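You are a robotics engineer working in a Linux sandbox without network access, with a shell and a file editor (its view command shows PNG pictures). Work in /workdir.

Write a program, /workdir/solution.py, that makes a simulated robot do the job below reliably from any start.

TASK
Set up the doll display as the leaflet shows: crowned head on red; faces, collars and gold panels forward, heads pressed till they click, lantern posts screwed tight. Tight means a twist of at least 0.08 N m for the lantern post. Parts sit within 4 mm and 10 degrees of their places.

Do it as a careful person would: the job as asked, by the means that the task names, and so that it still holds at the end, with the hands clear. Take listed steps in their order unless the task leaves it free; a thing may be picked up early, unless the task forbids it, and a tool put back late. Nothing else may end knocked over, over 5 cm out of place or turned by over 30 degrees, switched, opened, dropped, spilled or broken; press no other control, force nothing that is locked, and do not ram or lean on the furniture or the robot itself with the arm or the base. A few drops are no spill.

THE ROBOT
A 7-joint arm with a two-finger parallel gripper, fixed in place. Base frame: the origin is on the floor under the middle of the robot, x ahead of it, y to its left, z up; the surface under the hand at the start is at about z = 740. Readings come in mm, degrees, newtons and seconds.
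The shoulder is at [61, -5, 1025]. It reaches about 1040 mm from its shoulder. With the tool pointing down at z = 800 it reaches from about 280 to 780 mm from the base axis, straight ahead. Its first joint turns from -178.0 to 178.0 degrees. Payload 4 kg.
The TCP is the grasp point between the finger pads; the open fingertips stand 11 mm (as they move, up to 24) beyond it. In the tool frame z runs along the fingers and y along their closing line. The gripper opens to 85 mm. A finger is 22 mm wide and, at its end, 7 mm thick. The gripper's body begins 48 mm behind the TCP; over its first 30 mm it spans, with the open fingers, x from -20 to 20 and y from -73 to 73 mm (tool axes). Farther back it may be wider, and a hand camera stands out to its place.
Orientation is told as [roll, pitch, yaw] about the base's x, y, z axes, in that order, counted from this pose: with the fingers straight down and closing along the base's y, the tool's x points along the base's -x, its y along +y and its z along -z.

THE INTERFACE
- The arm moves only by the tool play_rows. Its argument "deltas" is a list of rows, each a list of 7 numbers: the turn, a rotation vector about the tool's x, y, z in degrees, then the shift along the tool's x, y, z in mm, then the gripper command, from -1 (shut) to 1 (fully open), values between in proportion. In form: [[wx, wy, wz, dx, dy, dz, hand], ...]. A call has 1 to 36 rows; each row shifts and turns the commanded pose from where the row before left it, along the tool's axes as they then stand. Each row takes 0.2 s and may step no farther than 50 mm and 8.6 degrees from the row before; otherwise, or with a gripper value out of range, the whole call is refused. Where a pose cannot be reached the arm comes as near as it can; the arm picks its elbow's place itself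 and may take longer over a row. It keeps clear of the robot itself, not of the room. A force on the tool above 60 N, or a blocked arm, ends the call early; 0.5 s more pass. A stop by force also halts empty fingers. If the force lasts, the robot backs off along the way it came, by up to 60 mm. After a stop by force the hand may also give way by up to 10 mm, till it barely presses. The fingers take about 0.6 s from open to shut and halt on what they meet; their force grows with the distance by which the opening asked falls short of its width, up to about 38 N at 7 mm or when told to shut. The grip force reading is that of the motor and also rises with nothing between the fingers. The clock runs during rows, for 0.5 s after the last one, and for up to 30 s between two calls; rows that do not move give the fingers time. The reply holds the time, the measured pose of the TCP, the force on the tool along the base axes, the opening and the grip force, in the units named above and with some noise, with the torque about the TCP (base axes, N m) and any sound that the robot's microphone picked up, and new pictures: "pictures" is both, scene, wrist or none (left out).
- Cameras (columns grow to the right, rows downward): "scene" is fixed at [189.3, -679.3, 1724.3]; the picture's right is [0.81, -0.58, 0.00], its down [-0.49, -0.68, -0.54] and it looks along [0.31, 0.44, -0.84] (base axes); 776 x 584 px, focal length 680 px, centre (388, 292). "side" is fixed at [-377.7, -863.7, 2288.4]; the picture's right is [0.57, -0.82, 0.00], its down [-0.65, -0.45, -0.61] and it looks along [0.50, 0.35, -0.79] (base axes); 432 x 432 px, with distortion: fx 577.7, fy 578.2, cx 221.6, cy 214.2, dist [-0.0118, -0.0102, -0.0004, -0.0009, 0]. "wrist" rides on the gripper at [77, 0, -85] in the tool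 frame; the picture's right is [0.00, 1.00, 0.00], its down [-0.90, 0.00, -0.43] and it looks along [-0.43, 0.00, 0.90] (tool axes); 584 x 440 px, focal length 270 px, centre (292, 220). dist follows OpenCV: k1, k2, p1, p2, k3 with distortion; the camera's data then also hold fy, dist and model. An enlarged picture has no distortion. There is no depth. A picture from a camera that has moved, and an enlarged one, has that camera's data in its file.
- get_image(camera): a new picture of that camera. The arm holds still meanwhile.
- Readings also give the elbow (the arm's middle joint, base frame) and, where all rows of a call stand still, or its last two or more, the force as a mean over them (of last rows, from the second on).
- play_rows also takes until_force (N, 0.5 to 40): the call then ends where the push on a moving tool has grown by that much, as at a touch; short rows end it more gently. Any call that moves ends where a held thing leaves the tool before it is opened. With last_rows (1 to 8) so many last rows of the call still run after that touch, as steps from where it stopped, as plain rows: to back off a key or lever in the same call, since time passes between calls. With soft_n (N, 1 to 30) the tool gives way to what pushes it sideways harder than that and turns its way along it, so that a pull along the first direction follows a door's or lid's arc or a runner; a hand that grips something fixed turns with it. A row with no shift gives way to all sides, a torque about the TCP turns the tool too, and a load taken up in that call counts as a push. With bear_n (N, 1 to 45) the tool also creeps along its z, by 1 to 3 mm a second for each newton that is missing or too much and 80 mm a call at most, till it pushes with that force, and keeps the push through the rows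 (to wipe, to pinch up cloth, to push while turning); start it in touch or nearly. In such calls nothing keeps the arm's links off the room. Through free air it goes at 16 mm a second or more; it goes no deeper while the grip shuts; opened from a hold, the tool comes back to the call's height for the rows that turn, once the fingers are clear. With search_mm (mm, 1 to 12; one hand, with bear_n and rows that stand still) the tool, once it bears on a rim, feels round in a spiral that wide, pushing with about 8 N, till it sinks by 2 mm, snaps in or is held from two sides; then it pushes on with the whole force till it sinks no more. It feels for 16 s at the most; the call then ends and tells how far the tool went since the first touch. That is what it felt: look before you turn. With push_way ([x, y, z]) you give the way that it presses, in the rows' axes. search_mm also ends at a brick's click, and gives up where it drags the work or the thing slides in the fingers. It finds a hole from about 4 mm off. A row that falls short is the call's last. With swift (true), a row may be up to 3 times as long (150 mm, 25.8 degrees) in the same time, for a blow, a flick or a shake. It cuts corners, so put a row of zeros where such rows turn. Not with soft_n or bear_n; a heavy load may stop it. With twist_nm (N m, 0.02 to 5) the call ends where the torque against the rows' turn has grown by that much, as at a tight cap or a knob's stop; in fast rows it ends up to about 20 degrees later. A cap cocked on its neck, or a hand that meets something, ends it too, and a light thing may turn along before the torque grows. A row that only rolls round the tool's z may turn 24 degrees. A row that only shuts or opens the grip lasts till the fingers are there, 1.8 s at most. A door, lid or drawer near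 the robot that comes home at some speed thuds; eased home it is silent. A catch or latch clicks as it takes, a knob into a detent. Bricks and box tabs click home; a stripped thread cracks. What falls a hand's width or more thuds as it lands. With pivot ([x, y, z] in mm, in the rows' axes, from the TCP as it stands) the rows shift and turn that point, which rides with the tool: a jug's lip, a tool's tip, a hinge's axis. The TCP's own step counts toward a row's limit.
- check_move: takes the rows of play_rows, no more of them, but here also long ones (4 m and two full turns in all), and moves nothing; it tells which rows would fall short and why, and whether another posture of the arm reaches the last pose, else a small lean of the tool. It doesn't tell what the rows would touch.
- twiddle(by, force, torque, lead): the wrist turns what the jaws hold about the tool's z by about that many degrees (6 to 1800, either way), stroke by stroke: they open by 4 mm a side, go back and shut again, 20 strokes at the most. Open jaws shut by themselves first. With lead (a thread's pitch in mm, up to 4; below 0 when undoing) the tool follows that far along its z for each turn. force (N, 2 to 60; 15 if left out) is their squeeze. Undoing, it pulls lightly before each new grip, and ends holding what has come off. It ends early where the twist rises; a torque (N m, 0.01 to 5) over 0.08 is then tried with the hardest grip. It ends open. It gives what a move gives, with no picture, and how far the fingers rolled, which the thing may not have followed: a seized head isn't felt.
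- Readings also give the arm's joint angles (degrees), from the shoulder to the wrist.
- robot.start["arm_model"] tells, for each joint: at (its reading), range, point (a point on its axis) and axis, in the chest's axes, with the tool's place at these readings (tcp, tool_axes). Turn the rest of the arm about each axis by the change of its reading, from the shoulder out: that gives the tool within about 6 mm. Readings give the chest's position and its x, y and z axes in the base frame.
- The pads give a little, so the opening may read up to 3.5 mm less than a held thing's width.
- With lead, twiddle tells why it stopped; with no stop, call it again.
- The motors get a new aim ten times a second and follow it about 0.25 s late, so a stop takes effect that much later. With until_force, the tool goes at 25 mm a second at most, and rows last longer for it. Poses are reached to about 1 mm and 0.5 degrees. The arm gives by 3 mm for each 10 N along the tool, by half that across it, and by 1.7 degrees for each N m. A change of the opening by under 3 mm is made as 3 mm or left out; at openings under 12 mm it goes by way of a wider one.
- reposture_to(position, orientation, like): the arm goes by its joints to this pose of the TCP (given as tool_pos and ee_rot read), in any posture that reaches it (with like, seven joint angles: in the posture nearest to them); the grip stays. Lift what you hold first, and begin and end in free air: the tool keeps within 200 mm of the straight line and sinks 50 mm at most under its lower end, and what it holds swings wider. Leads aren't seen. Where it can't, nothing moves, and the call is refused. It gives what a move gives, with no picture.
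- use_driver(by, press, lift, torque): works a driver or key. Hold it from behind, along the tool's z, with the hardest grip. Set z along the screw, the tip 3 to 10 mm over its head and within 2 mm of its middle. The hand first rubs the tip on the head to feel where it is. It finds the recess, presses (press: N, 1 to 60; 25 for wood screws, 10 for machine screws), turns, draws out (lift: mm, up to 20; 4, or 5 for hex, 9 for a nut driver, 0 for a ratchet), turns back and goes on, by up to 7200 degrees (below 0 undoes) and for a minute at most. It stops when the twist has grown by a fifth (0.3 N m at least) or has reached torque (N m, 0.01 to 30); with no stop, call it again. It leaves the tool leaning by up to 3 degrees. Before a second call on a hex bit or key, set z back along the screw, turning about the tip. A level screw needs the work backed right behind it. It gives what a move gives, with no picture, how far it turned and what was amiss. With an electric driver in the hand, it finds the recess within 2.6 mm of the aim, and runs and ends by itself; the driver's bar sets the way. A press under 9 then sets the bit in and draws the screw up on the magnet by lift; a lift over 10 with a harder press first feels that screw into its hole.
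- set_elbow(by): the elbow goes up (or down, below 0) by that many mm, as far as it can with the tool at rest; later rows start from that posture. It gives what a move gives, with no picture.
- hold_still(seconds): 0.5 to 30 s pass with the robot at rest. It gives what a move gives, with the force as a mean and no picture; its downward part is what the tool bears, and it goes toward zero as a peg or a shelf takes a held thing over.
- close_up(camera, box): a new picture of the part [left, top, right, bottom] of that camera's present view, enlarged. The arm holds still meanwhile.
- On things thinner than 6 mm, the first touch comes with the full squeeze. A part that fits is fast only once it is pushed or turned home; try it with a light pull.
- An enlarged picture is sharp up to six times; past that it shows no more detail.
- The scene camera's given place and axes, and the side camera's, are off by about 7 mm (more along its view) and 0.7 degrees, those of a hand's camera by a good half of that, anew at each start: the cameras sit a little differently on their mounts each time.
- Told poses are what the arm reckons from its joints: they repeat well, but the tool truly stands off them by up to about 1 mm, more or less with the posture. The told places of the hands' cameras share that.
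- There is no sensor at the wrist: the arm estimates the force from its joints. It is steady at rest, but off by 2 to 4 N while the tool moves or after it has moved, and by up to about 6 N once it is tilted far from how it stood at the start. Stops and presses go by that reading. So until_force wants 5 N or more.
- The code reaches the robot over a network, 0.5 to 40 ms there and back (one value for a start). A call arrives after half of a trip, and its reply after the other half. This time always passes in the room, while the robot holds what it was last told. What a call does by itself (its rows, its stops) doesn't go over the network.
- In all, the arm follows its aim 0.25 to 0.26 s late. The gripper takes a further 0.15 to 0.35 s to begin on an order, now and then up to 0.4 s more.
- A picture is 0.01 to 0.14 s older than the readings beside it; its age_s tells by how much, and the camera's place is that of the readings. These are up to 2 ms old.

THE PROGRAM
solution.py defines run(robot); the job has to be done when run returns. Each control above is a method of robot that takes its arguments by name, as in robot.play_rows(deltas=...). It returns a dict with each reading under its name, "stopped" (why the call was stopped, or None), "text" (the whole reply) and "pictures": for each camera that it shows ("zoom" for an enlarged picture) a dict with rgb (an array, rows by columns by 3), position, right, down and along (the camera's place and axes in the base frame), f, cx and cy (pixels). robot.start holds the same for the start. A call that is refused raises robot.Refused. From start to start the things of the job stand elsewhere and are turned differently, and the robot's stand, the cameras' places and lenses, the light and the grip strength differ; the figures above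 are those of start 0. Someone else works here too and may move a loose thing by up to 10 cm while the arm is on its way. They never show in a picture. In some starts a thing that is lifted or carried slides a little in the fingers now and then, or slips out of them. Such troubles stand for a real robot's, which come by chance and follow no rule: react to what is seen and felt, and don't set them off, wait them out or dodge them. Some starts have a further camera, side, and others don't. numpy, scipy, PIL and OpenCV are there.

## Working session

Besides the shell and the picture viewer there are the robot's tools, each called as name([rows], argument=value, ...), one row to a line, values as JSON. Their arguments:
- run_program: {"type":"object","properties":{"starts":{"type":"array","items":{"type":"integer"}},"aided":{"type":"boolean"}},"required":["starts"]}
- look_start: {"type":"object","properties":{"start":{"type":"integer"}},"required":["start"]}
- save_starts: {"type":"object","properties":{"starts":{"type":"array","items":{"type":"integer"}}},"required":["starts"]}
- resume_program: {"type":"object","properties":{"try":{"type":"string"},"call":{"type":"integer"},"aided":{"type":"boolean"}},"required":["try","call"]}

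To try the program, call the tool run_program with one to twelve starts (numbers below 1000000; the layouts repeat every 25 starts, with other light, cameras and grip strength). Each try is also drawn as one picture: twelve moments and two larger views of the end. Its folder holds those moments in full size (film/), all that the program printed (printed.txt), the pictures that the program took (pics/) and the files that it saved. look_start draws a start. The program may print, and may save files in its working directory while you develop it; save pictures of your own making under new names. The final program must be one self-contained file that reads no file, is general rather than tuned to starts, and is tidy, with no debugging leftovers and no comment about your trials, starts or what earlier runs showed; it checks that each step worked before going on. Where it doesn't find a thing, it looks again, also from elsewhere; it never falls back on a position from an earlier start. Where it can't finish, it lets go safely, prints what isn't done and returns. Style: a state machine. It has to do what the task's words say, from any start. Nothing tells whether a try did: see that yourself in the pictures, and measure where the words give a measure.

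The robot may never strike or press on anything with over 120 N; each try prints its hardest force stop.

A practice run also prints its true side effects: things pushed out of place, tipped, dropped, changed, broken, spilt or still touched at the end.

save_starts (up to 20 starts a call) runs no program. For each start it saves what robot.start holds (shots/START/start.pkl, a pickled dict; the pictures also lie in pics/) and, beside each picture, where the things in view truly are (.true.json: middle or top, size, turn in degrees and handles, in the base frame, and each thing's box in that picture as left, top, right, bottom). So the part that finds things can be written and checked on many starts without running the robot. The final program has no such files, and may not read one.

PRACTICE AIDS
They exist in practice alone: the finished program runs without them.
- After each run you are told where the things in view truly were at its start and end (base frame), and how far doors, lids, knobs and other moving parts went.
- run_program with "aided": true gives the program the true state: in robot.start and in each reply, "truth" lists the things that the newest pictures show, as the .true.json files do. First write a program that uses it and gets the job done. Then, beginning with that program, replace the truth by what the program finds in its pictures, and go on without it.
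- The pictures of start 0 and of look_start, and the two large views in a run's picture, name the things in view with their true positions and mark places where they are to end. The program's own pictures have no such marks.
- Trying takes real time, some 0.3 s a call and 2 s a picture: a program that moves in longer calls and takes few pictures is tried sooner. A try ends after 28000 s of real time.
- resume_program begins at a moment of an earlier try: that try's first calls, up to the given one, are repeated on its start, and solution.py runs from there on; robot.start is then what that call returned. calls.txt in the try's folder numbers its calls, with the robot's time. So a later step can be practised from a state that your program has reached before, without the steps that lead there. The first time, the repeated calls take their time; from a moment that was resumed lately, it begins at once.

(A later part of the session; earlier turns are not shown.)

run_program(starts=[200,202,204,205,207,208,210,212,215,217,221,223])

```text
start 200: the program ran to its end; ended at 876 s after 539 calls; force stops 0; side effects: none; picture: runs/036_start200/film.png
truly, at the start (base frame, mm): doll plinth middle [561.0, -25.0, 768.0], turned -93.0 degrees; screen panel middle [524.0, 215.0, 806.0], turned -91.0 degrees; screen panel middle [574.0, 215.0, 806.0], turned -91.0 degrees; screen panel middle [624.0, 214.0, 806.0], turned -91.0 degrees; rush mat middle [399.0, -148.0, 747.0], turned -124.0 degrees; blue doll body middle [461.0, 369.0, 761.0], turned -107.0 degrees; tree tub middle [471.0, -246.0, 753.0], turned -126.0 degrees; green toy tree middle [642.0, -446.0, 775.0], turned 40.0 degrees; lantern globe middle [743.0, -135.0, 757.0], turned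 59.0 degrees; rush mat middle [373.0, 174.0, 747.0], turned -149.0 degrees; red doll body middle [612.0, 368.0, 761.0], turned -112.0 degrees; tree tub middle [379.0, -289.0, 753.0], turned -85.0 degrees; pink toy tree middle [413.0, -52.0, 775.0], turned 61.0 degrees; lantern globe middle [341.0, -32.0, 757.0], turned -2.0 degrees; capped doll head middle [447.0, -441.0, 754.0], turned 18.0 degrees; lantern post middle [643.0, -355.0, 752.0], turned 171.0 degrees
truly, at the end (base frame, mm): doll plinth middle [560.0, -23.0, 768.0], turned -94.0 degrees; screen panel middle [607.0, -114.0, 827.0], turned -114.0 degrees; screen panel middle [631.0, -28.0, 826.0], turned -94.0 degrees; screen panel middle [619.0, 61.0, 827.0], turned -74.0 degrees; rush mat middle [571.0, 18.0, 771.0], turned -93.0 degrees; blue doll body middle [571.0, 18.0, 799.0], turned -94.0 degrees; tree tub middle [505.0, 62.0, 777.0], turned -93.0 degrees; green toy tree middle [504.0, 63.0, 809.0], turned 170.0 degrees; lantern globe middle [560.0, 109.0, 845.0], turned 81.0 degrees; rush mat middle [565.0, -66.0, 771.0], turned 86.0 degrees; red doll body middle [565.0, -66.0, 799.0], turned -93.0 degrees; tree tub middle [495.0, -101.0, 777.0], turned -54.0 degrees; pink toy tree middle [495.0, -101.0, 809.0], turned 60.0 degrees; lantern globe middle [543.0, -156.0, 845.0], turned -67.0 degrees; capped doll head middle [571.0, 18.0, 840.0], turned -93.0 degrees; lantern post middle [560.0, 110.0, 806.0], turned -70.0 degrees
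The display is set up.

start 202: the program ran to its end; ended at 858 s after 549 calls; force stops 0; side effects: none; picture: runs/036_start202/film.png
truly, at the start (base frame, mm): doll plinth middle [595.0, 244.0, 768.0], turned 179.0 degrees; screen panel middle [563.0, 456.0, 806.0], turned -109.0 degrees; screen panel middle [610.0, 440.0, 806.0], turned -109.0 degrees; screen panel middle [658.0, 424.0, 806.0], turned -109.0 degrees; rush mat middle [367.0, 215.0, 747.0], turned -6.0 degrees; blue doll body middle [373.0, 325.0, 761.0], turned 78.0 degrees; tree tub middle [378.0, 16.0, 753.0], turned -103.0 degrees; green toy tree middle [528.0, 94.0, 775.0], turned 115.0 degrees; lantern globe middle [408.0, -68.0, 757.0], turned 133.0 degrees; rush mat middle [461.0, 563.0, 747.0], turned -40.0 degrees; red doll body middle [437.0, 425.0, 761.0], turned -9.0 degrees; tree tub middle [415.0, -298.0, 753.0], turned 137.0 degrees; pink toy tree middle [453.0, 9.0, 775.0], turned -34.0 degrees; lantern globe middle [434.0, -181.0, 757.0], turned 45.0 degrees; capped doll head middle [512.0, 26.0, 754.0], turned 51.0 degrees; lantern post middle [609.0, -202.0, 752.0], turned -91.0 degrees
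truly, at the end (base frame, mm): doll plinth middle [593.0, 244.0, 768.0], turned 178.0 degrees; screen panel middle [503.0, 191.0, 826.0], turned 158.0 degrees; screen panel middle [591.0, 172.0, 826.0], turned 178.0 degrees; screen panel middle [681.0, 183.0, 827.0], turned -162.0 degrees; rush mat middle [551.0, 237.0, 771.0], turned -2.0 degrees; blue doll body middle [635.0, 235.0, 799.0], turned 178.0 degrees; tree tub middle [513.0, 306.0, 777.0], turned -52.0 degrees; green toy tree middle [677.0, 301.0, 809.0], turned 109.0 degrees; lantern globe middle [461.0, 255.0, 845.0], turned 159.0 degrees; rush mat middle [635.0, 235.0, 771.0], turned 178.0 degrees; red doll body middle [551.0, 237.0, 799.0], turned 178.0 degrees; tree tub middle [677.0, 301.0, 777.0], turned -162.0 degrees; pink toy tree middle [514.0, 306.0, 809.0], turned 21.0 degrees; lantern globe middle [726.0, 248.0, 845.0], turned -173.0 degrees; capped doll head middle [635.0, 235.0, 840.0], turned -179.0 degrees; lantern post middle [726.0, 248.0, 806.0], turned -91.0 degrees
The display is set up.

start 204: the program ran to its end; ended at 822 s after 543 calls; force stops 0; side effects: none; picture: runs/036_start204/film.png
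truly, at the start (base frame, mm): doll plinth middle [605.0, 120.0, 768.0], turned -90.0 degrees; screen panel middle [560.0, 356.0, 806.0], turned -83.0 degrees; screen panel middle [610.0, 362.0, 806.0], turned -83.0 degrees; screen panel middle [660.0, 367.0, 806.0], turned -83.0 degrees; rush mat middle [459.0, 201.0, 747.0], turned -12.0 degrees; blue doll body middle [412.0, 472.0, 761.0], turned -85.0 degrees; tree tub middle [374.0, -99.0, 753.0], turned -82.0 degrees; green toy tree middle [768.0, 2.0, 775.0], turned -60.0 degrees; lantern globe middle [763.0, -141.0, 757.0], turned 91.0 degrees; rush mat middle [530.0, 498.0, 747.0], turned 177.0 degrees; red doll body middle [660.0, 487.0, 761.0], turned -91.0 degrees; tree tub middle [453.0, -117.0, 753.0], turned -105.0 degrees; pink toy tree middle [754.0, 216.0, 775.0], turned -105.0 degrees; lantern globe middle [417.0, -18.0, 757.0], turned -134.0 degrees; capped doll head middle [506.0, -293.0, 754.0], turned 170.0 degrees; lantern post middle [633.0, -232.0, 752.0], turned -15.0 degrees
truly, at the end (base frame, mm): doll plinth middle [605.0, 120.0, 768.0], turned -90.0 degrees; screen panel middle [658.0, 32.0, 827.0], turned -110.0 degrees; screen panel middle [674.0, 119.0, 827.0], turned -90.0 degrees; screen panel middle [661.0, 208.0, 826.0], turned -70.0 degrees; rush mat middle [613.0, 78.0, 771.0], turned 90.0 degrees; blue doll body middle [612.0, 162.0, 799.0], turned -90.0 degrees; tree tub middle [545.0, 38.0, 777.0], turned -68.0 degrees; green toy tree middle [544.0, 203.0, 809.0], turned 14.0 degrees; lantern globe middle [596.0, 253.0, 845.0], turned 147.0 degrees; rush mat middle [613.0, 162.0, 771.0], turned -90.0 degrees; red doll body middle [612.0, 78.0, 799.0], turned -90.0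 degrees; tree tub middle [544.0, 202.0, 777.0], turned -67.0 degrees; pink toy tree middle [545.0, 38.0, 809.0], turned -163.0 degrees; lantern globe middle [596.0, -13.0, 845.0], turned -97.0 degrees; capped doll head middle [612.0, 162.0, 840.0], turned -92.0 degrees; lantern post middle [597.0, 253.0, 806.0], turned -106.0 degrees
The display is set up.

start 205: the program ran to its end; ended at 1309 s after 923 calls; force stops 0; side effects: hd tree0 on the floor; picture: runs/036_start205/film.png
truly, at the start (base frame, mm): doll plinth middle [560.0, 82.0, 768.0], turned -89.0 degrees; screen panel middle [511.0, 323.0, 806.0], turned -84.0 degrees; screen panel middle [561.0, 328.0, 806.0], turned -84.0 degrees; screen panel middle [610.0, 333.0, 806.0], turned -84.0 degrees; rush mat middle [611.0, 479.0, 747.0], turned -44.0 degrees; blue doll body middle [336.0, 340.0, 761.0], turned 2.0 degrees; tree tub middle [349.0, 63.0, 753.0], turned -90.0 degrees; green toy tree middle [698.0, -153.0, 775.0], turned 31.0 degrees; lantern globe middle [394.0, 4.0, 757.0], turned -15.0 degrees; rush mat middle [474.0, 496.0, 747.0], turned -128.0 degrees; red doll body middle [387.0, 220.0, 761.0], turned 103.0 degrees; tree tub middle [494.0, -223.0, 753.0], turned -160.0 degrees; pink toy tree middle [706.0, -47.0, 775.0], turned 56.0 degrees; lantern globe middle [558.0, -293.0, 757.0], turned -133.0 degrees; capped doll head middle [387.0, -399.0, 754.0], turned -128.0 degrees; lantern post middle [384.0, -158.0, 751.0], turned 143.0 degrees
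truly, at the end (base frame, mm): doll plinth middle [560.0, 82.0, 768.0], turned -89.0 degrees; screen panel middle [511.0, 323.0, 806.0], turned -84.0 degrees; screen panel middle [561.0, 328.0, 806.0], turned -84.0 degrees; screen panel middle [610.0, 333.0, 806.0], turned -84.0 degrees; rush mat middle [568.0, 124.0, 771.0], turned -89.0 degrees; blue doll body middle [568.0, 124.0, 799.0], turned -90.0 degrees; tree tub middle [501.0, -1.0, 777.0], turned -117.0 degrees; green toy tree middle [187.0, 365.0, 23.0], turned 134.0 degrees; lantern globe middle [553.0, -51.0, 845.0], turned -2.0 degrees; rush mat middle [569.0, 40.0, 771.0], turned -89.0 degrees; red doll body middle [568.0, 40.0, 799.0], turned -89.0 degrees; tree tub middle [499.0, 163.0, 777.0], turned -110.0 degrees; pink toy tree middle [706.0, -47.0, 775.0], turned 56.0 degrees; lantern globe middle [550.0, 215.0, 845.0], turned -72.0 degrees; capped doll head middle [568.0, 124.0, 840.0], turned -87.0 degrees; lantern post middle [553.0, -51.0, 806.0], turned -100.0 degrees
green tree: it could not be made out in the fingers
green tree: it met nothing where its seat is
green tree: it or the plinth was not found
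green tree: it or the plinth was not found
green tree: it or the plinth was not found
green tree: it or the plinth was not found
green tree: it or the plinth was not found
green tree: it or the plinth was not found
green tree: it or the plinth was not found
green tree: it or the plinth was not found
green tree: it or the plinth was not found
Not done: green tree, pink tree, screen panel, screen panel, screen panel

start 207: the program ran to its end; ended at 1311 s after 851 calls; force stops 0; side effects: none; picture: runs/036_start207/film.png
truly, at the start (base frame, mm): doll plinth middle [645.0, 107.0, 768.0], turned -17.0 degrees; screen panel middle [591.0, 338.0, 806.0], turned -96.0 degrees; screen panel middle [641.0, 332.0, 806.0], turned -96.0 degrees; screen panel middle [690.0, 327.0, 806.0], turned -96.0 degrees; rush mat middle [435.0, 346.0, 747.0], turned 16.0 degrees; blue doll body middle [582.0, 501.0, 761.0], turned -59.0 degrees; tree tub middle [545.0, -374.0, 753.0], turned -61.0 degrees; green toy tree middle [647.0, -319.0, 775.0], turned 115.0 degrees; lantern globe middle [732.0, -325.0, 757.0], turned 14.0 degrees; rush mat middle [467.0, 472.0, 747.0], turned 70.0 degrees; red doll body middle [407.0, 218.0, 761.0], turned -15.0 degrees; tree tub middle [422.0, -338.0, 753.0], turned -125.0 degrees; pink toy tree middle [428.0, -110.0, 775.0], turned 153.0 degrees; lantern globe middle [421.0, -211.0, 757.0], turned 178.0 degrees; capped doll head middle [730.0, -244.0, 754.0], turned 91.0 degrees; lantern post middle [517.0, -221.0, 752.0], turned -127.0 degrees
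truly, at the end (base frame, mm): doll plinth middle [645.0, 108.0, 768.0], turned -18.0 degrees; screen panel middle [578.0, 190.0, 827.0], turned -178.0 degrees; screen panel middle [667.0, 176.0, 826.0], turned -18.0 degrees; screen panel middle [746.0, 134.0, 826.0], turned -38.0 degrees; rush mat middle [688.0, 103.0, 771.0], turned -18.0 degrees; blue doll body middle [608.0, 128.0, 799.0], turned -17.0 degrees; tree tub middle [549.0, 75.0, 777.0], turned -14.0 degrees; green toy tree middle [549.0, 75.0, 809.0], turned 98.0 degrees; lantern globe middle [516.0, 141.0, 845.0], turned 115.0 degrees; rush mat middle [608.0, 128.0, 771.0], turned -18.0 degrees; red doll body middle [688.0, 102.0, 799.0], turned -18.0 degrees; tree tub middle [705.0, 26.0, 777.0], turned -79.0 degrees; pink toy tree middle [706.0, 26.0, 809.0], turned 156.0 degrees; lantern globe middle [769.0, 60.0, 845.0], turned -51.0 degrees; capped doll head middle [608.0, 128.0, 840.0], turned -16.0 degrees; lantern post middle [769.0, 59.0, 806.0], turned -109.0 degrees
mat: it slipped out of the fingers
the mat has been moved
mat: it slipped out of the fingers
mat: it slipped out of the fingers
green tree: it met nothing where its seat is
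screen panel: it did not go into its place
screen panel: there is no room to lean it
screen panel: there is no room to lean it
screen panel: it slipped out of the fingers
The display is set up.

start 208: the program ran to its end; ended at 852 s after 535 calls; force stops 0; side effects: none; picture: runs/036_start208/film.png
truly, at the start (base frame, mm): doll plinth middle [484.0, 301.0, 768.0], turned -45.0 degrees; screen panel middle [255.0, 453.0, 806.0], turned -35.0 degrees; screen panel middle [284.0, 493.0, 806.0], turned -35.0 degrees; screen panel middle [313.0, 534.0, 806.0], turned -35.0 degrees; rush mat middle [617.0, 574.0, 747.0], turned -104.0 degrees; blue doll body middle [268.0, 329.0, 761.0], turned 41.0 degrees; tree tub middle [669.0, 447.0, 753.0], turned 28.0 degrees; green toy tree middle [613.0, 417.0, 775.0], turned 35.0 degrees; lantern globe middle [294.0, 214.0, 757.0], turned 65.0 degrees; rush mat middle [138.0, 559.0, 747.0], turned 29.0 degrees; red doll body middle [415.0, 78.0, 761.0], turned -99.0 degrees; tree tub middle [723.0, -26.0, 753.0], turned -80.0 degrees; pink toy tree middle [591.0, 77.0, 775.0], turned -116.0 degrees; lantern globe middle [529.0, 42.0, 757.0], turned -51.0 degrees; capped doll head middle [500.0, 98.0, 754.0], turned -4.0 degrees; lantern post middle [508.0, -29.0, 752.0], turned -154.0 degrees
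truly, at the end (base frame, mm): doll plinth middle [487.0, 312.0, 768.0], turned -50.0 degrees; screen panel middle [474.0, 415.0, 826.0], turned -30.0 degrees; screen panel middle [542.0, 358.0, 826.0], turned -50.0 degrees; screen panel middle [587.0, 279.0, 826.0], turned -71.0 degrees; rush mat middle [467.0, 350.0, 771.0], turned -50.0 degrees; blue doll body middle [466.0, 349.0, 799.0], turned -50.0 degrees; tree tub middle [389.0, 336.0, 777.0], turned 109.0 degrees; green toy tree middle [390.0, 336.0, 809.0], turned 42.0 degrees; lantern globe middle [566.0, 204.0, 845.0], turned 84.0 degrees; rush mat middle [520.0, 285.0, 771.0], turned -50.0 degrees; red doll body middle [520.0, 284.0, 799.0], turned -50.0 degrees; tree tub middle [494.0, 211.0, 777.0], turned -60.0 degrees; pink toy tree middle [494.0, 211.0, 809.0], turned -102.0 degrees; lantern globe middle [396.0, 409.0, 845.0], turned -10.0 degrees; capped doll head middle [466.0, 349.0, 840.0], turned -49.0 degrees; lantern post middle [566.0, 204.0, 806.0], turned 116.0 degrees
lantern post: the hand was stopped as it turned
lantern post: the hand was stopped as it turned
The display is set up.

start 210: the program ran to its end; ended at 999 s after 609 calls; force stops 0; side effects: none; picture: runs/036_start210/film.png
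truly, at the start (base frame, mm): doll plinth middle [555.0, 120.0, 768.0], turned -90.0 degrees; screen panel middle [588.0, 382.0, 806.0], turned -92.0 degrees; screen panel middle [637.0, 380.0, 806.0], turned -92.0 degrees; screen panel middle [687.0, 377.0, 806.0], turned -92.0 degrees; rush mat middle [430.0, 497.0, 747.0], turned 170.0 degrees; blue doll body middle [341.0, 111.0, 761.0], turned 117.0 degrees; tree tub middle [394.0, 238.0, 753.0], turned -95.0 degrees; green toy tree middle [755.0, 98.0, 775.0], turned -173.0 degrees; lantern globe middle [576.0, -257.0, 757.0], turned 102.0 degrees; rush mat middle [367.0, 331.0, 747.0], turned 134.0 degrees; red doll body middle [712.0, 201.0, 761.0], turned 50.0 degrees; tree tub middle [707.0, -175.0, 753.0], turned -54.0 degrees; pink toy tree middle [383.0, -35.0, 775.0], turned -103.0 degrees; lantern globe middle [350.0, -220.0, 757.0], turned 104.0 degrees; capped doll head middle [518.0, -155.0, 754.0], turned -162.0 degrees; lantern post middle [420.0, 40.0, 751.0], turned 120.0 degrees
truly, at the end (base frame, mm): doll plinth middle [554.0, 120.0, 768.0], turned -90.0 degrees; screen panel middle [610.0, 31.0, 826.0], turned -110.0 degrees; screen panel middle [626.0, 119.0, 826.0], turned -90.0 degrees; screen panel middle [610.0, 208.0, 826.0], turned -70.0 degrees; rush mat middle [562.0, 162.0, 771.0], turned -90.0 degrees; blue doll body middle [562.0, 161.0, 799.0], turned -90.0 degrees; tree tub middle [494.0, 38.0, 777.0], turned -128.0 degrees; green toy tree middle [495.0, 202.0, 809.0], turned -159.0 degrees; lantern globe middle [546.0, 253.0, 845.0], turned 157.0 degrees; rush mat middle [563.0, 78.0, 771.0], turned 90.0 degrees; red doll body middle [562.0, 78.0, 799.0], turned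 -91.0 degrees; tree tub middle [495.0, 202.0, 777.0], turned -24.0 degrees; pink toy tree middle [495.0, 37.0, 809.0], turned -104.0 degrees; lantern globe middle [546.0, -13.0, 845.0], turned 145.0 degrees; capped doll head middle [562.0, 162.0, 840.0], turned -91.0 degrees; lantern post middle [546.0, -13.0, 806.0], turned 99.0 degrees
the tub has been moved
The display is set up.

start 212: the program ran to its end; ended at 853 s after 534 calls; force stops 0; side effects: none; picture: runs/036_start212/film.png
truly, at the start (base frame, mm): doll plinth middle [612.0, 32.0, 768.0], turned -89.0 degrees; screen panel middle [458.0, 282.0, 806.0], turned -81.0 degrees; screen panel middle [507.0, 290.0, 806.0], turned -81.0 degrees; screen panel middle [557.0, 297.0, 806.0], turned -81.0 degrees; rush mat middle [442.0, -65.0, 747.0], turned 73.0 degrees; blue doll body middle [778.0, 67.0, 761.0], turned 20.0 degrees; tree tub middle [421.0, 37.0, 753.0], turned 149.0 degrees; green toy tree middle [779.0, -34.0, 775.0], turned -49.0 degrees; lantern globe middle [423.0, -253.0, 757.0], turned 138.0 degrees; rush mat middle [680.0, 255.0, 747.0], turned 133.0 degrees; red doll body middle [539.0, 489.0, 761.0], turned -93.0 degrees; tree tub middle [545.0, -378.0, 753.0], turned 30.0 degrees; pink toy tree middle [751.0, -135.0, 775.0], turned 171.0 degrees; lantern globe middle [498.0, -271.0, 757.0], turned -177.0 degrees; capped doll head middle [726.0, -392.0, 754.0], turned -60.0 degrees; lantern post middle [442.0, -407.0, 752.0], turned -170.0 degrees
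truly, at the end (base frame, mm): doll plinth middle [611.0, 32.0, 768.0], turned -89.0 degrees; screen panel middle [667.0, -55.0, 827.0], turned -109.0 degrees; screen panel middle [680.0, 33.0, 827.0], turned -89.0 degrees; screen panel middle [665.0, 121.0, 826.0], turned -69.0 degrees; rush mat middle [620.0, -10.0, 771.0], turned -89.0 degrees; blue doll body middle [618.0, 74.0, 799.0], turned -89.0 degrees; tree tub middle [553.0, -51.0, 777.0], turned 142.0 degrees; green toy tree middle [550.0, 113.0, 809.0], turned 15.0 degrees; lantern globe middle [606.0, -102.0, 845.0], turned 157.0 degrees; rush mat middle [619.0, 74.0, 771.0], turned -89.0 degrees; red doll body middle [620.0, -10.0, 799.0], turned -90.0 degrees; tree tub middle [550.0, 112.0, 777.0], turned 82.0 degrees; pink toy tree middle [553.0, -52.0, 809.0], turned 174.0 degrees; lantern globe middle [601.0, 165.0, 845.0], turned -127.0 degrees; capped doll head middle [618.0, 74.0, 840.0], turned -87.0 degrees; lantern post middle [606.0, -101.0, 806.0], turned -120.0 degrees
The display is set up.

start 215: the program ran to its end; ended at 921 s after 584 calls; force stops 0; side effects: none; picture: runs/036_start215/film.png
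truly, at the start (base frame, mm): doll plinth middle [719.0, -21.0, 768.0], turned -156.0 degrees; screen panel middle [663.0, 203.0, 806.0], turned -72.0 degrees; screen panel middle [710.0, 219.0, 806.0], turned -72.0 degrees; screen panel middle [758.0, 234.0, 806.0], turned -72.0 degrees; rush mat middle [420.0, -155.0, 747.0], turned 9.0 degrees; blue doll body middle [423.0, 131.0, 761.0], turned 46.0 degrees; tree tub middle [652.0, -458.0, 753.0], turned 71.0 degrees; green toy tree middle [504.0, -222.0, 775.0], turned 38.0 degrees; lantern globe middle [498.0, 27.0, 757.0], turned 93.0 degrees; rush mat middle [526.0, 385.0, 747.0], turned 17.0 degrees; red doll body middle [481.0, 232.0, 761.0], turned 77.0 degrees; tree tub middle [447.0, -429.0, 753.0], turned -176.0 degrees; pink toy tree middle [648.0, -215.0, 775.0], turned 45.0 degrees; lantern globe middle [414.0, -31.0, 757.0], turned 134.0 degrees; capped doll head middle [335.0, -326.0, 754.0], turned -140.0 degrees; lantern post middle [524.0, -423.0, 752.0], turned 71.0 degrees
truly, at the end (base frame, mm): doll plinth middle [721.0, -17.0, 768.0], turned -158.0 degrees; screen panel middle [660.0, -102.0, 826.0], turned -178.0 degrees; screen panel middle [748.0, -84.0, 826.0], turned -157.0 degrees; screen panel middle [823.0, -35.0, 826.0], turned -138.0 degrees; rush mat middle [686.0, -41.0, 771.0], turned 22.0 degrees; blue doll body middle [763.0, -9.0, 799.0], turned -158.0 degrees; tree tub middle [774.0, 69.0, 777.0], turned 105.0 degrees; green toy tree middle [774.0, 69.0, 809.0], turned -2.0 degrees; lantern globe middle [841.0, 41.0, 845.0], turned -178.0 degrees; rush mat middle [763.0, -9.0, 771.0], turned 23.0 degrees; red doll body middle [685.0, -41.0, 799.0], turned -159.0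 degrees; tree tub middle [623.0, 7.0, 777.0], turned -136.0 degrees; pink toy tree middle [623.0, 7.0, 809.0], turned 79.0 degrees; lantern globe middle [595.0, -61.0, 845.0], turned 164.0 degrees; capped doll head middle [764.0, -9.0, 841.0], turned -158.0 degrees; lantern post middle [841.0, 41.0, 806.0], turned -135.0 degrees
The display is set up.

start 217: the program ran to its end; ended at 814 s after 510 calls; force stops 0; side effects: none; picture: runs/036_start217/film.png
truly, at the start (base frame, mm): doll plinth middle [618.0, 72.0, 768.0], turned -95.0 degrees; screen panel middle [575.0, 328.0, 806.0], turned -97.0 degrees; screen panel middle [625.0, 322.0, 806.0], turned -97.0 degrees; screen panel middle [674.0, 316.0, 806.0], turned -97.0 degrees; rush mat middle [422.0, 482.0, 747.0], turned 137.0 degrees; blue doll body middle [415.0, 241.0, 761.0], turned 108.0 degrees; tree tub middle [437.0, -307.0, 753.0], turned -132.0 degrees; green toy tree middle [675.0, -323.0, 775.0], turned -118.0 degrees; lantern globe middle [475.0, -395.0, 757.0], turned -140.0 degrees; rush mat middle [841.0, 117.0, 747.0], turned -101.0 degrees; red doll body middle [423.0, 4.0, 761.0], turned 19.0 degrees; tree tub middle [511.0, -137.0, 753.0], turned -78.0 degrees; pink toy tree middle [412.0, -68.0, 775.0], turned 177.0 degrees; lantern globe middle [495.0, -220.0, 757.0], turned -100.0 degrees; capped doll head middle [538.0, -303.0, 754.0], turned -143.0 degrees; lantern post middle [414.0, -170.0, 752.0], turned -124.0 degrees
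truly, at the end (base frame, mm): doll plinth middle [618.0, 71.0, 768.0], turned -95.0 degrees; screen panel middle [665.0, -22.0, 826.0], turned -115.0 degrees; screen panel middle [687.0, 64.0, 827.0], turned -95.0 degrees; screen panel middle [681.0, 154.0, 826.0], turned -75.0 degrees; rush mat middle [622.0, 28.0, 771.0], turned 85.0 degrees; blue doll body middle [630.0, 112.0, 799.0], turned -95.0 degrees; tree tub middle [565.0, 158.0, 777.0], turned -76.0 degrees; green toy tree middle [564.0, 157.0, 809.0], turned -76.0 degrees; lantern globe middle [622.0, 204.0, 845.0], turned -71.0 degrees; rush mat middle [630.0, 112.0, 771.0], turned -95.0 degrees; red doll body middle [622.0, 28.0, 799.0], turned -96.0 degrees; tree tub middle [551.0, -5.0, 777.0], turned -62.0 degrees; pink toy tree middle [551.0, -5.0, 809.0], turned -177.0 degrees; lantern globe middle [597.0, -61.0, 845.0], turned -84.0 degrees; capped doll head middle [630.0, 112.0, 840.0], turned -95.0 degrees; lantern post middle [598.0, -61.0, 806.0], turned 85.0 degrees
the mat has been moved
The display is set up.

start 221: the program ran to its end; ended at 1033 s after 696 calls; force stops 0; side effects: none; picture: runs/036_start221/film.png
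truly, at the start (base frame, mm): doll plinth middle [764.0, 40.0, 768.0], turned -156.0 degrees; screen panel middle [519.0, 271.0, 806.0], turned -76.0 degrees; screen panel middle [567.0, 283.0, 806.0], turned -76.0 degrees; screen panel middle [616.0, 295.0, 806.0], turned -76.0 degrees; rush mat middle [741.0, 242.0, 747.0], turned 135.0 degrees; blue doll body middle [403.0, 291.0, 761.0], turned -11.0 degrees; tree tub middle [543.0, 113.0, 753.0], turned -83.0 degrees; green toy tree middle [746.0, -168.0, 775.0], turned 25.0 degrees; lantern globe middle [526.0, -33.0, 757.0], turned -60.0 degrees; rush mat middle [478.0, 419.0, 747.0], turned -61.0 degrees; red doll body middle [426.0, 110.0, 761.0], turned 160.0 degrees; tree tub middle [534.0, -111.0, 753.0], turned 4.0 degrees; pink toy tree middle [602.0, -166.0, 775.0], turned -60.0 degrees; lantern globe middle [427.0, -26.0, 757.0], turned -32.0 degrees; capped doll head middle [484.0, -184.0, 754.0], turned -47.0 degrees; lantern post middle [532.0, -281.0, 752.0], turned 30.0 degrees
truly, at the end (base frame, mm): doll plinth middle [764.0, 41.0, 768.0], turned -157.0 degrees; screen panel middle [704.0, -42.0, 827.0], turned -177.0 degrees; screen panel middle [792.0, -25.0, 826.0], turned -157.0 degrees; screen panel middle [866.0, 24.0, 826.0], turned -137.0 degrees; rush mat middle [806.0, 50.0, 771.0], turned -157.0 degrees; blue doll body middle [805.0, 51.0, 799.0], turned -156.0 degrees; tree tub middle [816.0, 128.0, 777.0], turned -150.0 degrees; green toy tree middle [816.0, 128.0, 809.0], turned 15.0 degrees; lantern globe middle [883.0, 101.0, 845.0], turned -133.0 degrees; rush mat middle [728.0, 17.0, 771.0], turned -156.0 degrees; red doll body middle [728.0, 17.0, 799.0], turned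 -157.0 degrees; tree tub middle [665.0, 64.0, 777.0], turned 18.0 degrees; pink toy tree middle [665.0, 64.0, 809.0], turned -26.0 degrees; lantern globe middle [638.0, -4.0, 845.0], turned -86.0 degrees; capped doll head middle [806.0, 51.0, 840.0], turned -153.0 degrees; lantern post middle [638.0, -4.0, 806.0], turned -101.0 degrees
screen panel: it slipped out of the fingers
screen panel: it does not sit in its place
The display is set up.

start 223: the program ran to its end; ended at 823 s after 522 calls; force stops 0; side effects: none; picture: runs/036_start223/film.png
truly, at the start (base frame, mm): doll plinth middle [598.0, 63.0, 768.0], turned -91.0 degrees; screen panel middle [673.0, 302.0, 806.0], turned -77.0 degrees; screen panel middle [721.0, 313.0, 806.0], turned -77.0 degrees; screen panel middle [770.0, 324.0, 806.0], turned -77.0 degrees; rush mat middle [537.0, 303.0, 747.0], turned -125.0 degrees; blue doll body middle [511.0, 531.0, 761.0], turned 109.0 degrees; tree tub middle [486.0, -246.0, 753.0], turned -89.0 degrees; green toy tree middle [458.0, 46.0, 775.0], turned -176.0 degrees; lantern globe middle [379.0, 24.0, 757.0], turned -44.0 degrees; rush mat middle [418.0, 137.0, 747.0], turned 153.0 degrees; red doll body middle [566.0, 416.0, 761.0], turned 101.0 degrees; tree tub middle [432.0, -132.0, 753.0], turned 7.0 degrees; pink toy tree middle [764.0, -37.0, 775.0], turned -18.0 degrees; lantern globe middle [550.0, -314.0, 757.0], turned 150.0 degrees; capped doll head middle [725.0, -264.0, 754.0], turned 50.0 degrees; lantern post middle [395.0, -244.0, 751.0], turned 142.0 degrees
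truly, at the end (base frame, mm): doll plinth middle [598.0, 63.0, 768.0], turned -91.0 degrees; screen panel middle [652.0, -26.0, 826.0], turned -111.0 degrees; screen panel middle [670.0, 62.0, 826.0], turned -91.0 degrees; screen panel middle [657.0, 152.0, 827.0], turned -71.0 degrees; rush mat middle [607.0, 106.0, 771.0], turned -91.0 degrees; blue doll body middle [607.0, 106.0, 799.0], turned -91.0 degrees; tree tub middle [539.0, 146.0, 777.0], turned -41.0 degrees; green toy tree middle [538.0, 146.0, 809.0], turned -163.0 degrees; lantern globe middle [588.0, -69.0, 845.0], turned -84.0 degrees; rush mat middle [605.0, 21.0, 771.0], turned -91.0 degrees; red doll body middle [605.0, 22.0, 799.0], turned -91.0 degrees; tree tub middle [537.0, -18.0, 777.0], turned 29.0 degrees; pink toy tree middle [537.0, -17.0, 809.0], turned -10.0 degrees; lantern globe middle [591.0, 196.0, 845.0], turned -160.0 degrees; capped doll head middle [607.0, 106.0, 840.0], turned -90.0 degrees; lantern post middle [592.0, 197.0, 806.0], turned -87.0 degrees
The display is set up.
```

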